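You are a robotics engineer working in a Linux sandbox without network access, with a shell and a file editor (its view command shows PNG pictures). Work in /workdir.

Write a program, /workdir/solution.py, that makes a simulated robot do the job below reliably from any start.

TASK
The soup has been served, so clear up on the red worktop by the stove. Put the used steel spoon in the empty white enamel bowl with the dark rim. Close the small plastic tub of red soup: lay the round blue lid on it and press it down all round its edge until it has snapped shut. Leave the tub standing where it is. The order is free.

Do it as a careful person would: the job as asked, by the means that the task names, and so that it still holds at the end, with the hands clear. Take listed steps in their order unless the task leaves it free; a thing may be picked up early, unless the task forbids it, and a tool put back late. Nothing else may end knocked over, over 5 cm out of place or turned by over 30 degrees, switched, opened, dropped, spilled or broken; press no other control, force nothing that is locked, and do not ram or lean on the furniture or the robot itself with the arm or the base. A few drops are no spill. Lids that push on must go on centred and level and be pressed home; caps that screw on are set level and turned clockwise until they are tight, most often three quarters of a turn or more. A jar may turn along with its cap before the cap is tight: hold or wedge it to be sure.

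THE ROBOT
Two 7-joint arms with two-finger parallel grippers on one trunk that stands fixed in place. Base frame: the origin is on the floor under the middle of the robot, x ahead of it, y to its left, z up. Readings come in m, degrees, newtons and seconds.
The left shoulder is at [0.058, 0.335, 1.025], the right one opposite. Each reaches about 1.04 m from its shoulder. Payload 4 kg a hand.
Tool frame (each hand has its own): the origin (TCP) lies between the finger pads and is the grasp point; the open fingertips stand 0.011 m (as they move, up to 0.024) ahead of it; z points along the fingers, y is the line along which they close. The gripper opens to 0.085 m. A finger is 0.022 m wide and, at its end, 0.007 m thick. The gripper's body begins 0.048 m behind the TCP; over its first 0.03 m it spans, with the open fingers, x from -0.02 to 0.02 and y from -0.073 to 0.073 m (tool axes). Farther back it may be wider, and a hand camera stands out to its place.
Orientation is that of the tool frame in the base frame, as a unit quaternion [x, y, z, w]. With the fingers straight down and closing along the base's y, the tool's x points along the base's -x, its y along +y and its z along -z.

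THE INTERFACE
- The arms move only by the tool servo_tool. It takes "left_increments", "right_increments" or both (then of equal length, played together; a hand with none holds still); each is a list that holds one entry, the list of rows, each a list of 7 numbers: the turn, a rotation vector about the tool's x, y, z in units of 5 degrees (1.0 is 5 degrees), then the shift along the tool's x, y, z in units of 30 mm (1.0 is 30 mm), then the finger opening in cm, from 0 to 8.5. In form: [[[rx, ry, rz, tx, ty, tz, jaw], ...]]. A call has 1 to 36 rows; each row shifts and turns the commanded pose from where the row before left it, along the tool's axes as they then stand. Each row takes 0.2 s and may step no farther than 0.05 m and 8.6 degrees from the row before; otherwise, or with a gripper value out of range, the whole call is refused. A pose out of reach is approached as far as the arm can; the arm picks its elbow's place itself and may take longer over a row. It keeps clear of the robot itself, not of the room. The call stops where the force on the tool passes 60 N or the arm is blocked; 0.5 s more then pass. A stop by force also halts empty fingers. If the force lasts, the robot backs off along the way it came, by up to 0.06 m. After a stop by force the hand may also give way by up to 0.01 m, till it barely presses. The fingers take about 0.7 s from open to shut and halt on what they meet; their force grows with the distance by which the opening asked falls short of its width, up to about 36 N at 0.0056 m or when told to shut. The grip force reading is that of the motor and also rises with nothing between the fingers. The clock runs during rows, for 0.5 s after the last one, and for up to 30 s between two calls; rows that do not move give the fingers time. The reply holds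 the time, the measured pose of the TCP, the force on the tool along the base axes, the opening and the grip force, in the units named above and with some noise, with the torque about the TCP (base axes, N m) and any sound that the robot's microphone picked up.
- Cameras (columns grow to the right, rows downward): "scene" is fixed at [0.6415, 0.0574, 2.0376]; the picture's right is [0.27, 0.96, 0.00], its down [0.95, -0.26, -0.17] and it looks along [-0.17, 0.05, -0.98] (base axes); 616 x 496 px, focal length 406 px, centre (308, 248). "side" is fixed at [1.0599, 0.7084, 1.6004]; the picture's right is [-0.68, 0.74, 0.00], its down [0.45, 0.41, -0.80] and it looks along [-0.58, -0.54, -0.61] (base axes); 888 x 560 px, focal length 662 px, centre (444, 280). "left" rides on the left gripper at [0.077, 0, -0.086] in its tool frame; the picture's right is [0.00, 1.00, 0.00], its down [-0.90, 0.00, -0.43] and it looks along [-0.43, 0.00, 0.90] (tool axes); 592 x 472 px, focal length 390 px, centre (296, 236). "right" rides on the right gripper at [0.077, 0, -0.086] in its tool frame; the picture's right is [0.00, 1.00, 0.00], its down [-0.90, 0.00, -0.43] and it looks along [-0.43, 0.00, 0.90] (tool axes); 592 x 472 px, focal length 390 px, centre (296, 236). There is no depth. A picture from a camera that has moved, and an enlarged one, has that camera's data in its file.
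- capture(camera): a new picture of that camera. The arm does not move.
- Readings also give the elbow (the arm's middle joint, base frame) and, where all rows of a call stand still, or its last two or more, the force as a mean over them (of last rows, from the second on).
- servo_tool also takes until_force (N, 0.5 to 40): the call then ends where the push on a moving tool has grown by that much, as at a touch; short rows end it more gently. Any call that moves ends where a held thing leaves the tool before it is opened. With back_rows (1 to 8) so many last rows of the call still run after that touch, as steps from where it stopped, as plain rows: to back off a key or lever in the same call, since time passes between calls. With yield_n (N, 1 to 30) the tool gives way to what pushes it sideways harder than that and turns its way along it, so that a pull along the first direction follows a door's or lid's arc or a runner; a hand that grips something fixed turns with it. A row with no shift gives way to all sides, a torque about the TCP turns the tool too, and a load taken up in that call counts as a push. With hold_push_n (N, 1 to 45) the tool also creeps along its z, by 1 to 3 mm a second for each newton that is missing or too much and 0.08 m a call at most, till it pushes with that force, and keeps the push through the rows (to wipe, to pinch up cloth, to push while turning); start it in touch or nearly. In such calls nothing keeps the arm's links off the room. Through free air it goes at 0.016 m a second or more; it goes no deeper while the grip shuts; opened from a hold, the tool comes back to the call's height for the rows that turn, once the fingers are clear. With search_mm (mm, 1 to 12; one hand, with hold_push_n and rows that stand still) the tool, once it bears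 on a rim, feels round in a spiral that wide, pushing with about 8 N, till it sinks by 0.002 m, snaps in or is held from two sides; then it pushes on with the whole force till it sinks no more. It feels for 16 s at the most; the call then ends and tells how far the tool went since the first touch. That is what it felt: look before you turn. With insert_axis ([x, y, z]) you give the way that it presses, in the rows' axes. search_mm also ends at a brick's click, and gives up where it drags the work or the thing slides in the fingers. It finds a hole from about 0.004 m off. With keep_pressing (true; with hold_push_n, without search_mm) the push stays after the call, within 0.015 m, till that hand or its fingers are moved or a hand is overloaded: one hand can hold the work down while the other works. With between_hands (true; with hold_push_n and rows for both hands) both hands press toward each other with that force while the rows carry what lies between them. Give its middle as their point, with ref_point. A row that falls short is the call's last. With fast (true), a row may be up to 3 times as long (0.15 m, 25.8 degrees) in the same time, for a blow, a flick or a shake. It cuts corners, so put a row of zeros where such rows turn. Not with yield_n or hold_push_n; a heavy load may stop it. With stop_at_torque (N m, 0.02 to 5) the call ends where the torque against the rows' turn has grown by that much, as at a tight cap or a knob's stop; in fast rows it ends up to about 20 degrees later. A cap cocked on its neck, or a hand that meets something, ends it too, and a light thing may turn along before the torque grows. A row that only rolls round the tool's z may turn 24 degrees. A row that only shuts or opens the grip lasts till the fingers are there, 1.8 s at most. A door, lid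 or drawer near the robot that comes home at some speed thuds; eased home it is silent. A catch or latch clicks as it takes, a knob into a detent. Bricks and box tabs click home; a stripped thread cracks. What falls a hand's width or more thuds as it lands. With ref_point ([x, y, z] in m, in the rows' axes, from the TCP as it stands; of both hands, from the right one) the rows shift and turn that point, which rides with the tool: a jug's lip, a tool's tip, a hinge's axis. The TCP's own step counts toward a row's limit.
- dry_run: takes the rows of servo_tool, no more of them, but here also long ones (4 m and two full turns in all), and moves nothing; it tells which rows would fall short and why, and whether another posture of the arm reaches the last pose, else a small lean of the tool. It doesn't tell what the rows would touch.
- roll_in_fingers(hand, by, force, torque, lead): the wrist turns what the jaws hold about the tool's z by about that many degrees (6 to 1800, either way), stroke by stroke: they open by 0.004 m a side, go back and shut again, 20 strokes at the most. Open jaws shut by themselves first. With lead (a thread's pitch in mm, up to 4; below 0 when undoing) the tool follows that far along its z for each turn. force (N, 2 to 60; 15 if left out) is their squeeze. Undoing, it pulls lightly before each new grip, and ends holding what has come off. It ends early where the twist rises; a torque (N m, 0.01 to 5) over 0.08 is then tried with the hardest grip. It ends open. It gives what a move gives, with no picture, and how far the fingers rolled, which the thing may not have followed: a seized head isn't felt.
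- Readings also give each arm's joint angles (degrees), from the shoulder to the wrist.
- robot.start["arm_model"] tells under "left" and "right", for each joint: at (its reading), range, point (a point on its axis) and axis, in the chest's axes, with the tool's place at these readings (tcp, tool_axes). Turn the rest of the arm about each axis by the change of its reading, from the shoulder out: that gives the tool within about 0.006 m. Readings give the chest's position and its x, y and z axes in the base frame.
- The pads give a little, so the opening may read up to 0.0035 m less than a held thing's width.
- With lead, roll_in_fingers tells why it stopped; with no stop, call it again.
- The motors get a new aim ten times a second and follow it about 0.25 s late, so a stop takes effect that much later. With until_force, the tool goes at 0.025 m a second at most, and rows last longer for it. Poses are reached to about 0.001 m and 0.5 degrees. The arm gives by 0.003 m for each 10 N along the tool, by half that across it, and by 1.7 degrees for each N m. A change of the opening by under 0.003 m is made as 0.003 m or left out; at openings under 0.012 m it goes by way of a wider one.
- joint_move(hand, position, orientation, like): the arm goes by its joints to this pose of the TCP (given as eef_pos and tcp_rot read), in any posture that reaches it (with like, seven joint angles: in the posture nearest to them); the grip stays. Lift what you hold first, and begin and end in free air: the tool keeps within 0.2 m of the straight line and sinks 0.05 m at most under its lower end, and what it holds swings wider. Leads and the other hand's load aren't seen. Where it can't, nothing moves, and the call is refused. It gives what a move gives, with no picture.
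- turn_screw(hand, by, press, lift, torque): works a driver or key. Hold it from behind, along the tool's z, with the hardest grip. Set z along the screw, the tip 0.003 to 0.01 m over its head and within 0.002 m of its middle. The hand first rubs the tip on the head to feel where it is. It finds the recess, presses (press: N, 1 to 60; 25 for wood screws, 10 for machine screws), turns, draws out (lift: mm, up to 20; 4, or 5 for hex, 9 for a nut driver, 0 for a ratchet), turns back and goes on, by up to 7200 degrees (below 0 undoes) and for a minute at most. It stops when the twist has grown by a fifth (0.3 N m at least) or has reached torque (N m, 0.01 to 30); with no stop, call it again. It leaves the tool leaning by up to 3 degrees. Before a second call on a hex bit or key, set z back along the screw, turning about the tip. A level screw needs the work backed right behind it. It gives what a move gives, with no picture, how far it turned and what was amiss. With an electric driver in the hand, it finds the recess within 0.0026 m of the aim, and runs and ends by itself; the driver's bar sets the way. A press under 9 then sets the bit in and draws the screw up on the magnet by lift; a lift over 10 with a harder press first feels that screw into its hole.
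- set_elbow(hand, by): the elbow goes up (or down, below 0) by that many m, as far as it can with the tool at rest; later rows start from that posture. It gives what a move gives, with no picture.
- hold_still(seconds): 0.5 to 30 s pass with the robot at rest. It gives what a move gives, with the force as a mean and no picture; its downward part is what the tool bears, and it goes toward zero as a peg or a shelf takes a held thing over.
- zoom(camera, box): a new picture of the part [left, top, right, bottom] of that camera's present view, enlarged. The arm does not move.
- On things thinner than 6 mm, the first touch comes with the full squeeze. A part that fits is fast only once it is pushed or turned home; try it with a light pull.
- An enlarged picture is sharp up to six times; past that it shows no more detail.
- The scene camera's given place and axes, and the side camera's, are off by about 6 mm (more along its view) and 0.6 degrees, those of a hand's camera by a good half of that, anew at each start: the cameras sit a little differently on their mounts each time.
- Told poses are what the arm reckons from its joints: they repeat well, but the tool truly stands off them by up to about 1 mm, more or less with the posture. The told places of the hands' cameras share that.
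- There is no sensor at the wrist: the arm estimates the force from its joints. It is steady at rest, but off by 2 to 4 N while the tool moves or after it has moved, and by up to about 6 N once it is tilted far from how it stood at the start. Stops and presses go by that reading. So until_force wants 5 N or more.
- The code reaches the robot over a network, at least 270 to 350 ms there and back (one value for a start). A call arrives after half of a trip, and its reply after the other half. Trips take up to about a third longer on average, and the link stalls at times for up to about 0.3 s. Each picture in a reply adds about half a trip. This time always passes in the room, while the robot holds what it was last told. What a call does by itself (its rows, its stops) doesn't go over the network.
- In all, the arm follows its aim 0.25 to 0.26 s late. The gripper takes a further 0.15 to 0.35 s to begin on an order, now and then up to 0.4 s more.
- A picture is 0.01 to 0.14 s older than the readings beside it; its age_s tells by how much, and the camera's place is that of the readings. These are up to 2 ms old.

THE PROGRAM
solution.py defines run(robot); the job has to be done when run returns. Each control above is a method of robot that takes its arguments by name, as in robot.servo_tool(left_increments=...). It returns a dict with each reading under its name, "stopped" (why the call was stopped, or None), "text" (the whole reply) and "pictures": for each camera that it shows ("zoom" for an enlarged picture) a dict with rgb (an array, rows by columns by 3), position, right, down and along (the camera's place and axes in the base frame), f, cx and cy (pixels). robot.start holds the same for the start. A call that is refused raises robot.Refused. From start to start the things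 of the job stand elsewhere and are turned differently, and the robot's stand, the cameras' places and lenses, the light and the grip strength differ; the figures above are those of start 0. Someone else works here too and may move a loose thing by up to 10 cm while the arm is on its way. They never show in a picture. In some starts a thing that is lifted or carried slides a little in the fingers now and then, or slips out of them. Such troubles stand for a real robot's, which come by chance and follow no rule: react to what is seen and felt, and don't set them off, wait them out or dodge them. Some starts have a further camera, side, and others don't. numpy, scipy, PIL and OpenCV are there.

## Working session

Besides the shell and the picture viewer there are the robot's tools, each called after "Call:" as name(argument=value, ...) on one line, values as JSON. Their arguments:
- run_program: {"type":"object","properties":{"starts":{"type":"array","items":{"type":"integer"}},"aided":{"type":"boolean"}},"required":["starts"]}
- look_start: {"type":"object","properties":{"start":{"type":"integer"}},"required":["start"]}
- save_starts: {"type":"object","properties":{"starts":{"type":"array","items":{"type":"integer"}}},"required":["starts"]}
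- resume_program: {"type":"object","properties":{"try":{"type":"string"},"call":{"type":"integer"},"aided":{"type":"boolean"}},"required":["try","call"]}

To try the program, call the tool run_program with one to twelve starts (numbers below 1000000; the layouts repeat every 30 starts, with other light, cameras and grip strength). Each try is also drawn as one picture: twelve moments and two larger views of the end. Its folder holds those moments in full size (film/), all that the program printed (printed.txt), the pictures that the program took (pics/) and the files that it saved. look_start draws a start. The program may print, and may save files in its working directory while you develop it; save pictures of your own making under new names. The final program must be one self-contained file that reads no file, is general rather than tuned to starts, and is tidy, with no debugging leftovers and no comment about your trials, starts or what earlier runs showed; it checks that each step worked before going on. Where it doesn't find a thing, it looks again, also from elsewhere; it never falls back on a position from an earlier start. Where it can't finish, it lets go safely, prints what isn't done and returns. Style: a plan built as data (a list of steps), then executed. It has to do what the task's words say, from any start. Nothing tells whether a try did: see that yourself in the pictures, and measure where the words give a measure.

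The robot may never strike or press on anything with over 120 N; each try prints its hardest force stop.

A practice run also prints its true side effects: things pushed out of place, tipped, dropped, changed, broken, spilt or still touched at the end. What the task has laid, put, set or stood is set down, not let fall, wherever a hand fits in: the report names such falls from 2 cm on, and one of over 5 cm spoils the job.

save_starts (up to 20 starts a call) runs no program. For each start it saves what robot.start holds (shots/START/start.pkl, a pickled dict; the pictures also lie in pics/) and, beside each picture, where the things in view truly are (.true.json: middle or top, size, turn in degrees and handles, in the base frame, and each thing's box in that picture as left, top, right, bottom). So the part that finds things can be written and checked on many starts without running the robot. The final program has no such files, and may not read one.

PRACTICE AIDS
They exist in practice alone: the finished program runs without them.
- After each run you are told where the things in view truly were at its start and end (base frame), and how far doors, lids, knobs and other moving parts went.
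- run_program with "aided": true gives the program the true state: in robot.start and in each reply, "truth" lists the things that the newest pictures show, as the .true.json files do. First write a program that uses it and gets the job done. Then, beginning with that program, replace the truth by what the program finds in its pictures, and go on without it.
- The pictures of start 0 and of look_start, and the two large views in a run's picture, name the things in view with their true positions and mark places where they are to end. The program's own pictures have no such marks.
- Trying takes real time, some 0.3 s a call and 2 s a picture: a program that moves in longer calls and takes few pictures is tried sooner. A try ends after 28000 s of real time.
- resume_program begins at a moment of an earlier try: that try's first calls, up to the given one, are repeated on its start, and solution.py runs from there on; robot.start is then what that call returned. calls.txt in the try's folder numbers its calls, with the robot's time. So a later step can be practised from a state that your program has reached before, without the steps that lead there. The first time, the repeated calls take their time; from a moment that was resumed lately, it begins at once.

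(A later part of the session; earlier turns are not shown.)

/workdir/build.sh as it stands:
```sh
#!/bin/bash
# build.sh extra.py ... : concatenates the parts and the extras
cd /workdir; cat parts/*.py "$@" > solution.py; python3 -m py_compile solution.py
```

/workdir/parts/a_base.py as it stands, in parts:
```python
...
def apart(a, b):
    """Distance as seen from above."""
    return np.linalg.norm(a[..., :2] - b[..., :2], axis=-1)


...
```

```bash
cd /workdir; cat parts/f_motion* parts/g_job*
```

```text
# ---------------------------------------------------------------- moving and looking

class Arm:
    """One arm of the robot: its readings, the pose it was last told to hold, and its moves."""

    def __init__(self, robot, side):
        self.robot, self.side, self.reply = robot, side, robot.start
        self.chain = Chain(robot.start['arm_model'][side], np.array(robot.start['chest position']), np.array(robot.start['chest axes']))
        self.rest = np.array([0.3, 0.48 if side == 'left' else -0.48, 1.2]), tool_axes(0, 20, 180)
        self.aim, self.jaw, self.resting = self.pose, OPEN, False
        self.trail = []  # the poses through which a held thing has come
        self.heard = ''
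        self.mount = calibrate(View(robot.start['pictures'][side]), self.pose, self.gap)

    @property
    def pose(self):
        return np.array(self.reply[self.side + '_eef_pos']), Rotation.from_quat(self.reply[self.side + '_tcp_rot']).as_matrix()

    @property
    def posture(self):
        return np.array(self.reply[self.side + '_joint angles'])

    @property
    def gap(self):
        return self.reply[self.side + '_finger_gap']

    @property
    def holds(self):
        return self.jaw == 0 and self.gap > 0.004

    def play(self, poses, **options):
        """One row for each pose. Tells why the robot stopped short, if it did."""
        self.resting = False
        for first in range(0, len(poses), 36):
            rows = []
            for position, axes in poses[first:first + 36]:
                rotation = Rotation.from_matrix(self.aim[1].T @ axes).as_rotvec()
                rows.append([*(np.degrees(rotation) / 5).tolist(), *((position - self.aim[0]) @ self.aim[1] / 0.03).tolist(), float(100 * self.jaw)])
                self.aim = position, axes
            self.reply = self.robot.servo_tool(**{self.side + '_increments': [rows]}, **options)
            self.heard += ''.join(line for line in self.reply['text'].splitlines() if line.startswith('heard'))
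            if self.reply['stopped']:
                self.aim = self.pose
                return self.reply['stopped']
        return None

    def move(self, *stops, pace=0.03, swing=7):
        """Go straight from stop to stop, by at most `pace` (m) and `swing` (degrees) a row."""
        if self.holds:
            self.trail.append(self.aim)
        stopped = self.play([pose for a, b in zip((self.aim, *stops), stops) for pose in between(a, b, pace, swing)])
        if stopped:
            raise Trouble(f'the {self.side} hand stopped: {stopped}')
        if np.linalg.norm(self.pose[0] - self.aim[0]) > 0.015:
            self.aim = self.pose
            raise Trouble(f'the {self.side} hand fell short')

    def settle(self, pose, pace=0.01):
        """Move to the pose, and make up for what the arm misses it by."""
        self.move(pose, pace=pace)
        self.move(shifted(pose, pose[0] - self.pose[0]))

    def feel(self, pose, force, pace=0.002):
        """Go slowly toward the pose until the hand meets this force; tells whether it did."""
        start = self.aim[0]
        stopped = self.play(between(self.aim, pose, pace, 3), until_force=force)
        if stopped and 'as much as was asked' not in stopped:
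            raise Trouble(f'the {self.side} hand stopped: {stopped}')
        if stopped:
            way = unit(pose[0] - start)
            self.aim = start + way * ((self.pose[0] - start) @ way), pose[1]
        return bool(stopped)

    def set_jaws(self, opening):
        if opening != self.jaw:
            self.jaw, self.trail = opening, []
            self.play([self.aim])

    def withdraw(self, top):
        """Back off along the fingers, then rise into free air."""
        if self.aim[0][2] < ENTRY_Z - 0.03:
            self.move(shifted(self.aim, -0.03 * self.aim[1][:, 2]), pace=0.008)
            self.move(self.chain.drawn_in(shifted(self.aim, max(1.06 - self.aim[0][2], 0) * UP), 0.71), entry_above(self.chain, top, self.aim))

    def swing(self, pose, posture, room):
        """Go by the joints to a pose in free air, by way of the rest pose if the direct way isn't clear."""
        if self.try_swing(pose, posture, room):
            return
        self.park(room)
        if not self.try_swing(pose, posture, room):
            raise Trouble(f'the {self.side} arm finds no clear way')

    def try_swing(self, pose, posture, room):
        if not room.is_clear(self.chain.balls(np.linspace(self.posture, posture, 30)[1:], self.jaw) + [0, 0, 0, 0.015]).all():
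            return False
        try:
            self.reply = self.robot.joint_move(hand=self.side, position=pose[0].tolist(), like=posture.tolist(),
                                               orientation=Rotation.from_matrix(pose[1]).as_quat().tolist())
        except self.robot.Refused:
            return False
        self.aim, self.resting = pose, False
        if self.reply['stopped']:
            self.aim = self.pose
            raise Trouble(f'the {self.side} arm stopped: {self.reply["stopped"]}')
        return True

    def park(self, room):
        if not self.resting:
            postures = self.chain.postures_for(pick([self.rest], None)[0])[1]
            nearest = np.argsort(np.abs(postures - self.posture).sum(1) + 3 * np.abs(postures[:, 2]))
            self.resting = any(self.try_swing(self.rest, posture, room) for posture in postures[nearest])
        if not self.resting:
            raise Trouble(f'the {self.side} arm cannot get out of the way')

    def look(self):
        """A picture from the hand's camera, corrected for its mounting, with the fingers blanked out."""
        view = View(self.robot.capture(camera=self.side)['pictures'][self.side])
        if self.mount is None and self.gap > OPEN - 0.001:
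            self.mount = calibrate(view, self.pose, self.gap)
        if self.mount is not None:
            view = view.remounted(self.mount)
        half, tip = self.gap / 2, tip_reach(self.gap)
        pad = grid((-0.012, 0.012), (half - 0.0005, half + 0.0075), (tip, tip - 0.038))
        back = grid((-0.008, 0.008), (half + 0.006, half + 0.0145), (tip - 0.006, tip - 0.04))
        knuckle = np.r_[grid((-0.015, 0.015), (half + 0.001, half + 0.025), [tip - 0.037]), grid((-0.02, 0.02), (0.008, 0.08), [-0.06])]
        for part in (pad, back, knuckle):
            for side in (-1, 1):
                view.hide(self.pose[0] + turned(self.pose[1], part * [1, side, 1]))
        return view

    def plan(self, room, stops, gap, costs):
        """Of several ways (arrays of stops), the cheapest that the arm can follow: its number and first posture."""
        order = np.argsort(costs)[:np.isfinite(costs).sum()]
        order = order[np.all([self.chain.stretch(stop) < 0.722 for stop in pick(stops, order)], 0)]
        for batch in np.array_split(order, len(order) // 60 + 1):
            which, postures = self.chain.postures_for(pick(stops, batch)[0]) if len(batch) else ([], [])
            good = self.chain.follow(postures, pick(stops, batch[which]), room, gap)[1] if len(which) else []
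            if np.any(good):
                cost = costs[batch[which]] + np.abs(postures[:, 2]) / 150 + np.abs(postures - self.posture).sum(1) / 1000
                best = np.where(good, cost, np.inf).argmin()
                return batch[which[best]], postures[best]
        raise Trouble(f'the {self.side} arm cannot reach there')


# ---------------------------------------------------------------- what is known of the scene

@dataclass
class Scene:
    """Round things are given by the middle of their top. `spoon` lies on the worktop; `handle` stands out of the bowl."""
    top: Worktop = None
    bowl: np.ndarray = None
    tub: np.ndarray = None
    lid: np.ndarray = None
    spoon: Spoon = None
    handle: np.ndarray = None

    @property
    def complete(self):
        return not (self.bowl is None or self.tub is None or self.lid is None or (self.spoon is None and self.handle is None))

    @property
    def covered(self):
        return self.lid is not None and self.tub is not None and self.lid[2] > TUB_Z - 0.01 and apart(self.lid, self.tub) < 0.04

    def note(self, view):
        """Fill in what is still missing from this picture."""
        if self.bowl is None:
            self.bowl = find_bowl(view, self.top)
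        if self.spoon is None and self.handle is None:
            self.spoon = find_spoon(view, self.top)
            if self.spoon is None and self.bowl is not None:
                self.handle = find_handle(view, self.bowl)
        if self.lid is None:
            self.lid = find_lid(view, self.top)
        if self.tub is None and self.lid is not None and self.lid[2] > TUB_Z - 0.01:
            self.tub = find_tub_under(view, self.lid)
        if self.tub is None:
            self.tub = find_tub(view, self.top)

    def room(self, *without):
        shapes = {'tub': TUB, 'lid': LID, 'handle': (0.025, 0.025, 0.01)}
        posts = [(getattr(self, name), shape) for name, shape in shapes.items() if name not in without and getattr(self, name) is not None]
        return Room(self.top, posts, self.bowl, 0.4 if self.tub is None else max(0.4, self.top.local(self.tub)[0] + 0.075))


class Job:
    def __init__(self, robot):
        self.robot, self.scene = robot, Scene()
        self.arms = {side: Arm(robot, side) for side in ('left', 'right')}
        self.arm = None  # the one at work
        self.way = None  # what one step has planned for the next
        self.shut = False

    def take(self, side):
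        """Make this arm the one at work, with the other out of its way."""
        self.arms['right' if side == 'left' else 'left'].park(self.scene.room())
        self.arm = self.arms[side]
        return self.arm


# Places to look from: the arm, the camera's u, v and height, and the hand's azimuth (from u) and tilt.
VANTAGES = [('left', -0.03, 0.2, 1.41, 0, 44), ('left', 0.1, 0.27, 1.3, 0, 50), ('left', -0.1, 0.2, 1.3, 0, 42),
            ('right', 0.12, -0.1, 1.33, 70, 55)]


def locate_worktop(job):
    for _ in range(2):
        for camera in ('scene', 'side', 'right', 'left'):
            if camera in job.robot.start['pictures']:
                top = find_worktop(View(job.robot.capture(camera=camera)['pictures'][camera]))
                if top:
                    return top
        for arm in job.arms.values():
            arm.park(job.scene.room())
    raise Trouble('the worktop is not to be seen')


def look_from(job, side, u, v, z, azimuth, tilt):
    arm, top, room = job.take(side), job.scene.top, job.scene.room()
    axes = tool_axes(top.azimuth + azimuth, tilt, 180)
    pose = top.point(u, v, z) - axes @ [0.077, 0, -0.086], axes
    arm.swing(pose, arm.plan(room, pick([pose, pose], None), OPEN, np.zeros(1))[1], room)
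    arm.set_jaws(OPEN)
    return arm.look()


def survey(job):
    """Find everything anew, looking from one place after another while something is missing."""
    job.scene.top = job.scene.top or locate_worktop(job)
    scene = Scene(job.scene.top)
    for vantage in VANTAGES:
        try:
            view = look_from(job, *vantage)
        except Trouble as trouble:
            print(f'Cannot look from there: {trouble}.')
            continue
        top, support = fit_worktop(view, scene.top, 0.03)
        if support > 0.6 and scene.top is job.scene.top:
            scene.top = top
        scene.note(view)
        if scene.complete:
            break
    job.scene = scene
```

```bash
cd /workdir; cat parts/h_spoon* parts/i_lid* parts/j_plan*; cat xdev.py show.sh
```

```text
# ---------------------------------------------------------------- the spoon

def look_at_spoon(job):
    """The spoon as seen from close by; it has to be about where it was."""
    known = job.scene.spoon
    spoon, support = fit_spoon(job.arm.look(), known)
    if support < 0.2 or apart(spoon.centre, known.centre) > 0.01 or abs(wrap(spoon.azimuth - known.azimuth)) > 5:
        raise Trouble('the spoon is no longer where it was')
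    job.scene.spoon = spoon
    return spoon


def touch_down(arm, pose, press):
    """Feel down to what the fingertips meet at this pose, and aim `press` (m) deeper."""
    if not arm.feel(shifted(pose, -0.012 * UP), 5) or arm.pose[0][2] > pose[0][2] + 0.006:
        raise Trouble('the fingertips did not touch down where expected')
    arm.move(shifted(arm.aim, -press * UP))


def drag_spoon(job):
    """Slide the spoon toward the robot under a fingertip."""
    spoon, top, room, arm = job.scene.spoon, job.scene.top, job.scene.room(), job.take('left')
    u, v, twist, along, azimuth, tilt = grid((0.05, 0.08), (0.24, 0.2, 0.28), (0, -30, 30), (-0.03, -0.06), (-45, -15, 15), (20, 35, 50)).T
    start = fingertip_pose(spoon.point(along) + 0.0025 * UP, tool_axes(azimuth, tilt, 180))
    held, axes = held_as(start, spoon), turn('z', twist) @ start[1]
    end = top.point(u, v, TOP_Z) - turned(axes, held[0]), axes
    stops = approach_stops(arm.chain, top, start) + [shifted(end, 0.006 * UP), shifted(end, 0.03 * UP)]
    load = carried(SPOON_BALLS[::3] + [0, 0, 0.008, 0.006], held)
    free = np.all([room.is_clear(carried(load, pose)) for pose in between(start, end, 0.01, 5)], 0)
    cost = 30 * (u + np.abs(v - 0.24)) + np.abs(wrap(spoon.azimuth + twist - 180)) / 90 + np.abs(twist) / 180 + tilt / 50 - 10 * along
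    best, posture = arm.plan(room, stops, 0.0, np.where(free, cost, np.inf))
    stops, (start, end) = pick(stops, best), pick([start, end], best)
    arm.set_jaws(0.0)
    arm.swing(stops[0], posture, room)
    arm.move(stops[1])
    look_at_spoon(job)
    arm.move(stops[2])
    touch_down(arm, start, 0.004)
    arm.move(shifted(end, (arm.aim[0] - start[0]) * UP), pace=0.006, swing=3)
    arm.move(stops[-1], pace=0.008)
    arm.withdraw(top)


def choose_spoon_grasp(job):
    """Choose the arm and grasp with which the spoon can also be set down; drag the spoon nearer if there is none."""
    for most in (3.5, 6, np.inf):
        scene = job.scene
        if scene.spoon is None or scene.bowl is None:
            raise Trouble('the spoon or the bowl is not to be seen')
        placings = spoon_placings(scene)
        ways = {side: plan_spoon(arm.chain, scene.room(), scene.spoon, placings) for side, arm in job.arms.items()}
        cost, side = min((way[0] if way else np.inf, side) for side, way in ways.items())
        if cost < most:
            job.take(side)
            job.way = ways[side][1:]
            return
        drag_spoon(job)
        survey(job)
    raise Trouble('neither arm can take the spoon to the bowl')


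def pick_up_spoon(job):
    arm, (posture, stops, along, carry), azimuth = job.arm, job.way, job.scene.spoon.azimuth
    arm.set_jaws(SPOON_GAP)
    arm.swing(stops[0], posture, job.scene.room())
    arm.move(stops[1])
    spoon = look_at_spoon(job)
    grasp = fingertip_pose(spoon.point(along), turn('z', spoon.azimuth - azimuth) @ stops[1][1])
    arm.move(shifted(grasp, 0.025 * UP), pace=0.015)
    arm.settle(shifted(grasp, 0.012 * UP))
    look_at_spoon(job)
    touch_down(arm, grasp, 0.003)
    arm.set_jaws(0.0)
    if abs(arm.gap - handle_width(along)) > 0.003:
        arm.set_jaws(SPOON_GAP)
        raise Trouble('the fingers missed the spoon')
    arm.move(shifted(grasp, 0.015 * UP), pace=0.008)
    arm.move(carry[1], pace=0.02)


def set_spoon_in_bowl(job):
    arm, (*_, over, near, release) = job.arm, job.way[-1]
    arm.move(over, pace=0.02, swing=5)
    job.robot.capture(camera='scene')
    arm.trail.append(over)
    if arm.feel(near, 6, pace=0.005):
        raise Trouble('the spoon met something over the bowl')
    arm.feel(release, 6)
    job.robot.capture(camera='scene')
    arm.set_jaws(arm.gap + 0.016)
    arm.withdraw(job.scene.top)


# ---------------------------------------------------------------- the lid

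PUSH_GAP, PINCH_GAP = 0.045, 0.035
LID_INSIDE = 0.024  # how far inside the free edge the lid's middle is left for taking it
PINCH_DEPTH = 0.015  # how far the fingertips reach in over its rim
CARRY_Z = 1.015


def pushing_pose(lid, way, axes, gap, low):
    """Poses at which the fingers, reaching down to `low`, just touch a lid from behind so as to push it `way`."""
    half = gap / 2
    points = grid((-0.011, 0, 0.011), (-half - 0.007, -half, half, half + 0.007), tip_reach(gap) - np.arange(0, 0.03, 0.001))
    points = points @ np.swapaxes(axes, -1, -2)
    height = low - points[..., 2].min(-1)
    touches = points[..., 2] + height[..., None] <= lid[..., 2:]
    across = np.cross(UP, way)
    middle = (turned(points, across) * touches).sum(-1, keepdims=True) / touches.sum(-1, keepdims=True)
    chord = np.sqrt(np.maximum(LID_R ** 2 - (turned(points, across) - middle) ** 2, 0))
    behind = np.where(touches, chord + turned(points, way), 0).max(-1, keepdims=True)
    return at_height(lid - behind * way - middle * across, height), axes


def edge_on(tip, azimuth, tilt=90):
    """The pose of a hand on its side, with the middle between its shut fingertips at `tip`."""
    axes = tool_axes(azimuth, tilt + 0 * azimuth, 90)
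    return tip - tip_reach(0) * axes[..., 2], axes


def look_at_lid(job, most=0.008):
    """The lid on the worktop as seen from close by, and the worktop's edge with it; both have to be about where they were."""
    scene, view = job.scene, job.arm.look()
    lid, support = fit_round(view, view.blue, LID, scene.lid, 60, most)
    if support < 0.35 or apart(lid, scene.lid) > most:
        raise Trouble('the lid is no longer where it was')
    top, support = fit_worktop(view, scene.top, 0.008)
    if support > 0.3 and abs(top.local(lid) - scene.top.local(lid))[1] < 0.006:
        scene.top = top
    scene.lid = lid


def slide_lid(job):
    """Push the lid with two fingers to the free edge, or, where the tub is in the way, first to the front."""
    scene, top, room, arm = job.scene, job.scene.top, job.scene.room('lid'), job.take('right')
    goals = np.r_[grid(np.arange(0.05, 0.33, 0.01), [LID_INSIDE]), grid((0.07, 0.11), (0.08, 0.14, 0.2))]
    which, tilt, roll = grid(np.arange(len(goals)), (20, 30, 8, -15), (180, 0)).T
    u, v = goals[which].T
    goal, low = top.point(u, v, TOP_Z + LID_H), TOP_Z + 0.003
    lid = at_height(scene.lid, TOP_Z + LID_H)
    way = unit(goal - lid)
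    axes = tool_axes(bearing(-way), tilt, roll)
    start, end = (pushing_pose(centre, way, axes, PUSH_GAP, low) for centre in (lid - 0.012 * way, goal))
    stops = approach_stops(arm.chain, top, start) + [start, end, shifted(end, 0.03 * UP - 0.008 * way)]
    path = lid + np.linspace(0, 1, 20)[:, None, None] * (goal - lid)
    free = (apart(goal, scene.tub) > 0.125) & (apart(goal, lid) > np.where(v > LID_INSIDE, 0.03, 0.004))
    for thing, distance in ((scene.tub, 0.112), (scene.bowl, 0.13)):
        if thing is not None:
            free &= apart(path, thing).min(0) > min(distance, apart(lid, thing) - 0.001)
    cost = (20 * apart(goal, lid) + np.abs(tilt - 20) / 20 + 0.3 * (roll == 0) + 6 * (v > LID_INSIDE)
            + 60 * np.maximum(0.15 - apart(goal, scene.tub), 0) + 60 * np.maximum(0.07 - u, 0))
    best, posture = arm.plan(room, stops, PUSH_GAP, np.where(free, cost, np.inf))
    stops, way, axes = pick(stops, best), way[best], axes[best]
    arm.set_jaws(PUSH_GAP)
    arm.swing(stops[0], posture, room)
    arm.move(stops[1])
    look_at_lid(job)
    goal = scene.top.point(*top.local(goal[best]))
    start, end = (pushing_pose(centre, way, axes, PUSH_GAP, low) for centre in (scene.lid - 0.012 * way, goal))
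    arm.move(shifted(start, 0.025 * UP), pace=0.015)
    look_at_lid(job)
    if arm.feel(start, 6, pace=0.003) or arm.feel(end, 10, pace=0.005):
        raise Trouble('the fingers met something while pushing the lid')
    arm.move(shifted(end, -0.008 * way), pace=0.004)
    arm.move(shifted(end, 0.03 * UP - 0.008 * way), arm.chain.drawn_in(shifted(end, 0.1 * UP), 0.71), pace=0.015)
    scene.lid = goal
    look_at_lid(job, 0.02)
    arm.withdraw(top)


def pinch_stops(lid, azimuth):
    """From where the hand looks at the lid, down beside the worktop, and in over the lid's rim."""
    pinch = edge_on(lid - (LID_R - PINCH_DEPTH) * heading(azimuth) - LID_H / 2 * UP, azimuth)
    return [shifted(pinch, 0.085 * UP - 0.05 * heading(azimuth)), shifted(pinch, -0.035 * heading(azimuth)), pinch]


def lift_stops(pinch, inward):
    """Off the worktop and, as soon as the lower finger allows, in over it."""
    rise = CARRY_Z - TOP_Z - LID_H / 2
    return [shifted(pinch, 0.02 * UP), shifted(pinch, 0.04 * UP + 0.5 * inward), shifted(pinch, 0.075 * UP + inward), shifted(pinch, rise * UP + inward)]


def laying_stops(tub, azimuth):
    """Over the tub; with the lid on its rim and the lower finger just outside it; that finger lowered; and drawn back."""
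    return [edge_on(at_height(tub - radius * heading(azimuth), z + 0 * azimuth), azimuth, tilt)
            for radius, z, tilt in ((LID_R + 0.01, CARRY_Z, 92), (LID_R, TUB_Z + 0.007, 92), (LID_R, TUB_Z - 0.003, 87), (0.085, TUB_Z - 0.003, 87))]


def plan_lid(job):
    """The azimuths at which the hand takes the lid and lays it on, how far inward it lifts it, and the first stop and posture."""
    scene, arm = job.scene, job.arms['right']
    take, lay, inward = grid(np.arange(-20, 46, 5), np.arange(-20, 46, 5), (0.05, 0.025, 0)).T
    cost = (np.abs(take - 10) + np.abs(lay - 10) + np.abs(take - lay)) / 30 - 40 * inward
    take, lay, inward = take + scene.top.azimuth + 90, lay + scene.top.azimuth + 90, np.outer(inward, scene.top.v)
    free = (apart(scene.lid + inward, scene.tub) > 0.122) & (scene.bowl is None or apart(scene.lid + inward, scene.bowl) > 0.145)
    stops = pinch_stops(scene.lid, take)
    stops = [entry_above(arm.chain, scene.top, stops[0]), *stops]
    room = scene.room('lid', 'tub')
    free &= room.is_clear(carried(hand_balls(PINCH_GAP) + [0, 0, 0, 0.002], stops[-1]))
    stops += lift_stops(stops[-1], inward) + laying_stops(scene.tub, lay)
    best, posture = arm.plan(room, stops, 0.026, np.where(free, cost, np.inf))
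    return take[best], lay[best], inward[best], pick(stops, best)[0], posture


def bring_lid_to_edge(job):
    scene = job.scene
    if scene.lid is None or scene.tub is None:
        raise Trouble('the lid or the tub is not to be seen')
    for _ in range(3):
        if scene.top.local(scene.lid)[1] < LID_INSIDE + 0.008 and apart(scene.lid, scene.tub) > 0.122:
            job.way = plan_lid(job)
            return
        slide_lid(job)
    raise Trouble('the lid does not get to the edge')


def pick_up_lid(job):
    scene, arm, (azimuth, _, inward, entry, posture) = job.scene, job.take('right'), job.way
    arm.swing(entry, posture, scene.room())
    arm.set_jaws(PINCH_GAP)
    arm.move(pinch_stops(scene.lid, azimuth)[0])
    look_at_lid(job)
    _, level, pinch = pinch_stops(scene.lid, azimuth)
    arm.settle(level, pace=0.015)
    if arm.feel(shifted(pinch, arm.aim[0] - level[0]), 6, pace=0.004):
        raise Trouble('the fingers met something on the way to the lid')
    arm.set_jaws(0.0)
    if abs(arm.gap - LID_H) > 0.002:
        arm.set_jaws(PINCH_GAP)
        raise Trouble('the fingers missed the lid')
    for stop in lift_stops(pinch, inward):
        arm.move(stop, pace=0.012)


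def lay_lid(job):
    """Lay the lid on the rim, short of the middle by the finger under it, and push it on till it drops into place."""
    scene, arm, azimuth = job.scene, job.arm, job.way[1]
    ahead, across = heading(azimuth), heading(azimuth + 90)
    arm.move(laying_stops(scene.tub, azimuth)[0], pace=0.015, swing=4)
    view = arm.look()
    lid, normal, held = fit_tilted_lid(view, arm.pose[0] + arm.pose[1][:, 2] * (tip_reach(0) + LID_R - PINCH_DEPTH) + 0.003 * UP)
    tub, stands = fit_round(view, view.pale, TUB, scene.tub, 50, 0.01)
    print('LAY', lid, normal, held, tub, stands, (lid - arm.pose[0]) @ arm.pose[1])
    if stands < 0.3 or apart(tub, scene.tub) > 0.01:
        raise Trouble('the tub is no longer where it was')
    if held < 0.3:
        raise Trouble('the lid is not to be seen in the hand')
    _, down, lowered, back = laying_stops(tub - across * ((lid - arm.pose[0]) @ across), azimuth)
    arm.settle(shifted(down, 0.02 * UP))
    drift = arm.aim[0] - down[0] - 0.02 * UP
    arm.feel(shifted(down, drift), 6)
    arm.look()
    arm.set_jaws(0.014)
    arm.move(shifted(lowered, drift), pace=0.002, swing=1)
    arm.set_jaws(0.026)
    arm.move(shifted(back, drift), pace=0.004)
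    arm.set_jaws(0.0)
    arm.look()
    back = laying_stops(tub, azimuth)[-1]
    arm.move(shifted(back, drift + (0.085 - LID_R - 0.007) * ahead), pace=0.003)
    arm.move(shifted(back, drift + (0.085 - LID_R + 0.002) * ahead), pace=0.001)
    arm.look()
    arm.withdraw(scene.top)


def plan_pressing(job, points, gap):
    """A way for the right hand to come down on all these points of the lid in turn: its axes, first stops and posture."""
    scene, arm = job.scene, job.take('right')
    azimuth, tilt = grid(np.arange(-30, 76, 15), (15, 25, 35, 45)).T
    axes = tool_axes(azimuth, tilt, 180)
    stops = approach_stops(arm.chain, scene.top, fingertip_pose(scene.lid, axes, gap))[:3]
    stops += [fingertip_pose(point + 0.004 * UP, axes, gap) for point in points]
    best, posture = arm.plan(scene.room(), stops, gap, np.abs(tilt - 20) / 15 + np.abs(azimuth - 15) / 60)
    return pick(stops, best)[:3], posture


def snap_lid(job):
    scene = job.scene
    stops, posture = plan_pressing(job, [scene.lid + 0.005 * UP], OPEN)
    arm = job.arm
    arm.set_jaws(OPEN)
    arm.swing(stops[0], posture, scene.room())
    for stop in stops[:2]:
        arm.move(stop)
        view = arm.look()
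        lid, normal, support = fit_tilted_lid(view, scene.lid)
        print('SEAT', lid, normal, support, find_tub_under(view, lid))
    scene.lid = at_height(lid, TUB_Z + 0.005)
    press = fingertip_pose(scene.lid, stops[0][1], OPEN)
    arm.move(shifted(press, 0.015 * UP))
    arm.feel(shifted(press, -0.05 * UP), 32)
    arm.move(shifted(press, 0.02 * UP), pace=0.005)
    if 'snap' not in arm.heard:
        raise Trouble('the lid did not snap shut')


def press_round_edge(job):
    scene, arm = job.scene, job.arm
    axes = arm.aim[1]
    arm.move(fingertip_pose(scene.lid + 0.02 * UP, axes))
    arm.set_jaws(0.0)
    for point in scene.lid + 0.044 * heading(np.arange(0, 360, 45)):
        press = fingertip_pose(point, axes)
        arm.move(shifted(press, 0.008 * UP), pace=0.015)
        arm.feel(shifted(press, -0.03 * UP), 12, pace=0.003)
        arm.move(shifted(press, 0.008 * UP), pace=0.006)
    job.shut = True
    arm.withdraw(scene.top)


# ---------------------------------------------------------------- the plan

@dataclass
class Goal:
    name: str
    steps: list
    done: callable
    ready: callable = lambda job: True
    tries: int = 6


PLAN = [
    Goal('put the spoon in the bowl', [choose_spoon_grasp, pick_up_spoon, set_spoon_in_bowl],
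         done=lambda job: job.scene.handle is not None),
    Goal('lay the lid on the tub', [bring_lid_to_edge, pick_up_lid, lay_lid],
         done=lambda job: job.scene.covered),
    Goal('press the lid shut all round', [snap_lid, press_round_edge],
         done=lambda job: job.scene.covered and job.shut, ready=lambda job: job.scene.covered),
]


def recover(job):
    """Take what is held back to where it came from, let go, and get the hand up into free air."""
    arm = job.arm
    try:
        if arm and arm.holds and arm.trail:
            origin, *stops = arm.trail
            if stops:
                arm.move(*stops[::-1], pace=0.012, swing=4)
            arm.feel(origin, 5)
            arm.set_jaws(arm.gap + 0.02)
    except Trouble as trouble:
        print(f'While putting it back: {trouble}.')
    try:
        if arm:
            arm.withdraw(job.scene.top)
    except Trouble as trouble:
        print(f'While withdrawing: {trouble}.')


def run(robot):
    job = Job(robot)
    tries = {goal.name: goal.tries for goal in PLAN}
    while True:
        try:
            survey(job)
        except Trouble as trouble:
            print(f'Cannot go on: {trouble}.')
            break
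        goal = next((goal for goal in PLAN if tries[goal.name] and goal.ready(job) and not goal.done(job)), None)
        if goal is None:
            break
        tries[goal.name] -= 1
        print(f'Now: {goal.name}.')
        try:
            for step in goal.steps:
                step(job)
        except (Trouble, robot.Refused) as trouble:
            print(f'That did not work: {trouble}.')
            recover(job)
    for goal in PLAN:
        print(f'{"Done" if goal.done(job) else "NOT DONE"}: {goal.name}.')


# ======== development only
import functools, time as _time
np.set_printoptions(suppress=True, precision=4, linewidth=200)
TRUE = {}
def _fmt(x):
    if isinstance(x, tuple): return '(' + ', '.join(_fmt(y) for y in x) + ')'
    if isinstance(x, float): return '%.3f' % x
    return str(x)
def _trace(name):
    f = globals()[name]
    @functools.wraps(f)
    def g(*a, **k):
        r = f(*a, **k); print('   ', name, '->', _fmt(r)); return r
    globals()[name] = g
for _n in ('fit_worktop', 'find_lid', 'find_tub', 'find_bowl', 'fit_spoon', 'fit_tilted_lid', 'find_handle', 'find_tub_under', 'plan_lid'):
    if _n in globals(): _trace(_n)
class Spy:
    def __init__(s, robot): s.r = robot; s.start = robot.start; s.Refused = robot.Refused; s.n = 0
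    def __getattr__(s, name):
        def call(**k):
            s.n += 1
            try: r = getattr(s.r, name)(**k)
            except s.r.Refused as e:
                print('  #%d %s REFUSED %s' % (s.n, name, e)); raise
            if name == 'capture':
                print('  #%d capture %s' % (s.n, k['camera']), '; '.join('%s %s y%s t%s %s' % (t['name'].split()[-1], t['centre'], t.get('yaw'), t['tilt'], t['foot_top_z']) for t in r.get('truth', []) if t['name'] in ('spoon', 'enamel bowl', 'soup tub', 'soup tub lid')))
            else:
                h = k.get('hand') or ('left' if 'left_increments' in k else 'right')
                extra = [l[:90] for l in r['text'].split('\n') if not l.startswith(('left_', 'right_', 'chest', 'time', 'right joints', 'left joints'))]
                print('  #%d %s %s t=%.0f' % (s.n, name, h[0], r['time']), r[h + '_eef_pos'], 'F', r[h + '_force'], 'gap', r[h + '_finger_gap'], np.round(r[h + '_joint angles']).astype(int), *extra)
            return r
        return call
if 'run' in globals():
    _run = run
    def run(robot): _run(Spy(robot))
#!/bin/bash
# show.sh rundir [pattern]
cut -c1-260 $1/printed.txt | sed -e 's/np.float64//g; s/array//g; s/stopped in row \([0-9]*\) ([a-z]* hand): /STOP\1 /; s/the force on the tool changed by as much.*/force/; s/servo_tool/sv/' | grep -E "${2:-.}"
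```

```bash
cd /workdir; ls runs/023_start3/pics | grep png | tr '\n' ' '; cat mont.py; cat dev.py; python3 mont.py tmp/m.png 2 592 runs/023_start3/pics/045_right.png runs/023_start3/pics/047_right.png
```

```text
000_left.png 000_right.png 000_scene.png 000_side.png 001_scene.png 006_left.png 012_left.png 016_left.png 026_scene.png 030_scene.png 038_left.png 045_right.png 047_right.png 054_left.png 060_right.png 062_right.png 069_left.png 074_right.png 076_right.png 082_left.png 087_right.png 090_right.png 096_left.png 101_right.png 103_right.png 109_left.png 114_right.png 116_right.png 122_left.png import sys,cv2,numpy as np
def mont(files,out,cols=4,w=460,labels=None):
    ims=[]
    for i,f in enumerate(files):
        im=cv2.imread(f) if isinstance(f,str) else f
        im=cv2.resize(im,(w,int(im.shape[0]*w/im.shape[1])),interpolation=cv2.INTER_AREA if w<im.shape[1] else cv2.INTER_CUBIC)
        cv2.putText(im,str(labels[i] if labels else i),(5,20),0,0.6,(0,255,255),2)
        ims.append(im)
    h=max(i.shape[0] for i in ims)
    ims=[np.pad(i,((0,h-i.shape[0]),(0,0),(0,0))) for i in ims]
    while len(ims)%cols: ims.append(np.zeros_like(ims[0]))
    cv2.imwrite(out,np.vstack([np.hstack(ims[i:i+cols]) for i in range(0,len(ims),cols)]))
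if __name__=='__main__':
    mont(sys.argv[4:],sys.argv[1],int(sys.argv[2]),int(sys.argv[3]),[f.split('/')[-1][:-4] for f in sys.argv[4:]])
import numpy as np, cv2, pickle, json, glob
from lib0 import *
from mont import mont
def load(path):
    c={k:(np.array(v) if isinstance(v,list) else v) for k,v in json.load(open(path[:-4]+'.json')).items()}
    c['rgb']=cv2.imread(path)[...,::-1].copy(); return c
def start(s): return pickle.load(open(f'shots/{s}/start.pkl','rb'))
def truth(s):
    T={}
    for k in (s%30,s%30+30,s):
        for f in glob.glob(f'shots/{k}/pics/*.true.json'):
            for t in json.load(open(f))['things']: T[t['name']]=t
    return T
def back(c,uv,z):
    uv=np.asarray(uv,float)
    d=c['along']+((uv[...,:1]-c['cx'])*c['right']+(uv[...,1:]-c['cy'])*c['down'])/c['f']
    return c['position']+d*((z-c['position'][2])/d[...,2:])
def rect(c,z=0.91,x=(0.35,1.25),y=(-0.55,0.4),res=0.002):
    X,Y=np.meshgrid(np.arange(x[1],x[0],-res),np.arange(y[1],y[0],-res),indexing='ij')
    uv=proj(c,np.stack([X,Y,np.full_like(X,z)],-1)).astype(np.float32)
    return cv2.remap(c['rgb'],uv[...,0]-.5,uv[...,1]-.5,cv2.INTER_LINEAR)
def grid(c,P,e1,e2,r1,r2,g,px=0.00025):
    a=np.arange(r1[0],r1[1],px); b=np.arange(r2[1],r2[0],-px); A,Bz=np.meshgrid(a,b)
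    uv=proj(c,P+A[...,None]*e1+Bz[...,None]*e2).astype(np.float32)-.5
    im=cv2.remap(c['rgb'],uv[...,0],uv[...,1],cv2.INTER_LINEAR)[...,::-1].copy(); im=(255*(im/255.)**0.7).astype(np.uint8)
    for t in np.arange(-1,1,g):
        x=int(round((t-r1[0])/px)); y=int(round((r2[1]-t)/px)); col=(0,255,255) if abs(t)<1e-6 else (0,160,0)
        cv2.line(im,(x,0),(x,len(b)),col,1); cv2.line(im,(0,y),(len(a),y),col,1); cv2.putText(im,'%d'%round(t*1000),(0,y),0,0.4,(255,255,255)); cv2.putText(im,'%d'%round(t*1000),(x,len(b)-4),0,0.4,(255,255,255))
    return im
```

View /workdir/tmp/m.png

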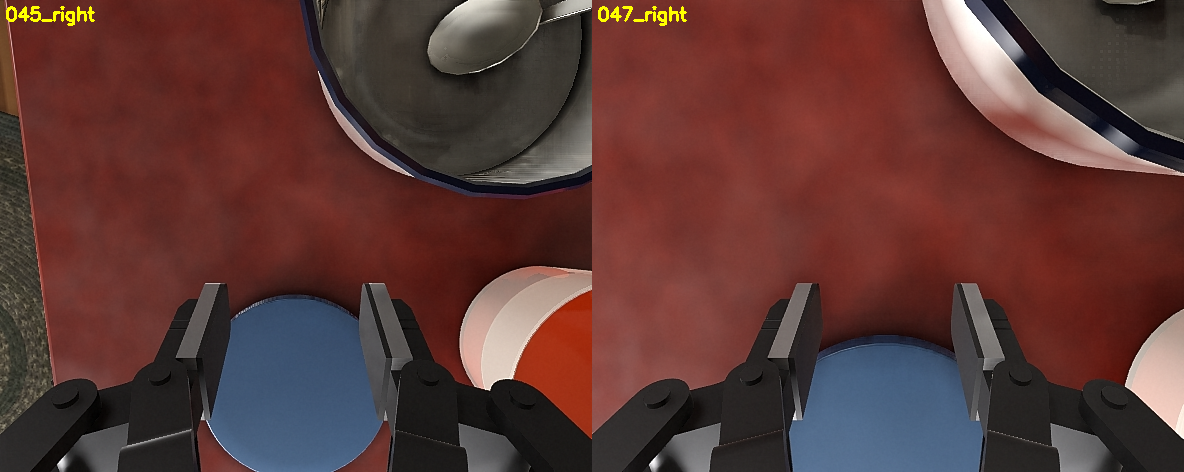

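```bash
cd /workdir; python3 - <<'E'
import re
p='parts/i_lid.py'; s=open(p).read()
s=s.replace("""    if support < 0.35 or apart(lid, scene.lid) > most:""","""    print('    lid', lid, support)
    if support < 0.12 or apart(lid, scene.lid) > most:""")
open(p,'w').write(s)
E
./build.sh xdev.py
```

```text
(no output)
```

Call:
run_program(starts=[3], aided=true)

```text
start 3: the program ran to its end; ended at 254 s after 106 calls; force stops 0; side effects: none; picture: runs/024_start3/film.png
truly, at the start (base frame, m): spoon middle [0.603, 0.026, 0.914], turned 38.0 degrees; enamel bowl middle [0.841, -0.03, 0.953], turned 46.0 degrees; soup tub middle [0.757, -0.193, 0.945], turned 17.0 degrees; soup tub lid middle [0.636, -0.099, 0.915], turned -135.0 degrees
truly, at the end (base frame, m): spoon middle [0.864, -0.05, 0.966], turned 134.0 degrees; enamel bowl middle [0.841, -0.03, 0.953], turned 46.0 degrees; soup tub middle [0.759, -0.19, 0.945], turned 17.0 degrees
truly, parts that move: stove-side top drawer slides from 0 (shut) to 410 (open) mm: 0 at the start, 0 to 0 on the way, 0 at the end; stove-side second drawer slides from 0 (shut) to 410 (open) mm: 0 at the start, 0 to 0 on the way, 0 at the end; front right burner knob turns from 0 (shut) to 170 (open) degrees: 0 at the start, 0 to 0 on the way, 0 at the end
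9689176389439)), 1.000)
    find_bowl -> [ 0.8444 -0.0303  0.994 ]
    fit_spoon -> (Spoon(centre=array([ 1.0295, -0.1826,  0.91  ]), azimuth=np.float64(143.16902908387746)), 0.302)
    handle score 0.86993253
    find_handle -> [ 0.9203 -0.1036  1.0166]
    fit_tilted_lid -> ([ 0.7573 -0.1902  0.9863], [-0.0735 -0.0183  0.9971], 1.000)
    find_lid -> [ 0.7573 -0.1902  0.9863]
    find_tub_under -> [ 0.7602 -0.1883  0.98  ]
Now: press the lid shut all round.
  #100 joint_move l t=242 [0.3002, 0.4796, 1.1998] F [-3.1, -1.9, 1.2] gap 0.0853 [-46 -15   2  94 -14  87  46]
That did not work: the right arm finds no clear way.
  #101 joint_move l t=245 [0.5906, 0.1086, 1.2945] F [-2.9, -1.4, 3.5] gap 0.0853 [ -3  12 -19  63 -19  67  33]
  #102 capture left spoon [0.864, -0.05, 0.966] y134.0 t38 [0.907, 1.025]; bowl [0.841, -0.03, 0.953] y46.0 t0 [0.91, 0.995]; tub [0.759, -0.19, 0.945] y17.0 t0 [0.91, 0.98]
    fit_worktop -> (Worktop(corner=array([ 0.4675, -0.0512,  0.91  ]), azimuth=np.float64(-44.949113771903896)), 0.991)
    find_bowl -> [ 0.8448 -0.0309  0.994 ]
    fit_spoon -> (Spoon(centre=array([ 1.0288, -0.1826,  0.91  ]), azimuth=np.float64(142.75711702883933)), 0.295)
    handle score 0.8310522
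    find_handle -> [ 0.9232 -0.1015  1.0166]
    fit_tilted_lid -> ([ 0.7577 -0.191   0.9861], [-0.0748 -0.0157  0.9971], 1.000)
    find_lid -> [ 0.7577 -0.191   0.9861]
    find_tub_under -> None
    find_tub -> None
  #103 joint_move l t=250 [0.741, 0.0579, 1.1859] F [-2.1, -0.6, 3.1] gap 0.0853 [  0  32 -23  60 -14  46  36]
  #104 capture left spoon [0.864, -0.05, 0.966] y134.0 t38 [0.907, 1.025]; bowl [0.841, -0.03, 0.953] y46.0 t0 [0.91, 0.995]; tub [0.759, -0.19, 0.945] y17.0 t0 [0.91, 0.98]; lid [0.756, -0.19, 0.982] y-134.0 t4 [0.971, 0.993]
    fit_worktop -> (Worktop(corner=array([ 0.468 , -0.0507,  0.91  ]), azimuth=np.float64(-44.97831975364157)), 0.393)
    find_tub_under -> None
    find_tub -> None
  #105 joint_move l t=253 [0.5388, 0.1618, 1.1848] F [-2.9, 0.5, 1.4] gap 0.0853 [-17   4 -22  92 -31  54  52]
  #106 capture left spoon [0.864, -0.05, 0.966] y134.0 t38 [0.907, 1.025]; bowl [0.841, -0.03, 0.953] y46.0 t0 [0.91, 0.995]; tub [0.759, -0.19, 0.945] y17.0 t0 [0.91, 0.98]
    fit_worktop -> (Worktop(corner=array([ 0.4675, -0.0511,  0.91  ]), azimuth=np.float64(-44.961120371111505)), 0.981)
    find_tub_under -> [ 0.7601 -0.189   0.98  ]
Done: put the spoon in the bowl.
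Done: lay the lid on the tub.
NOT DONE: press the lid shut all round.
```

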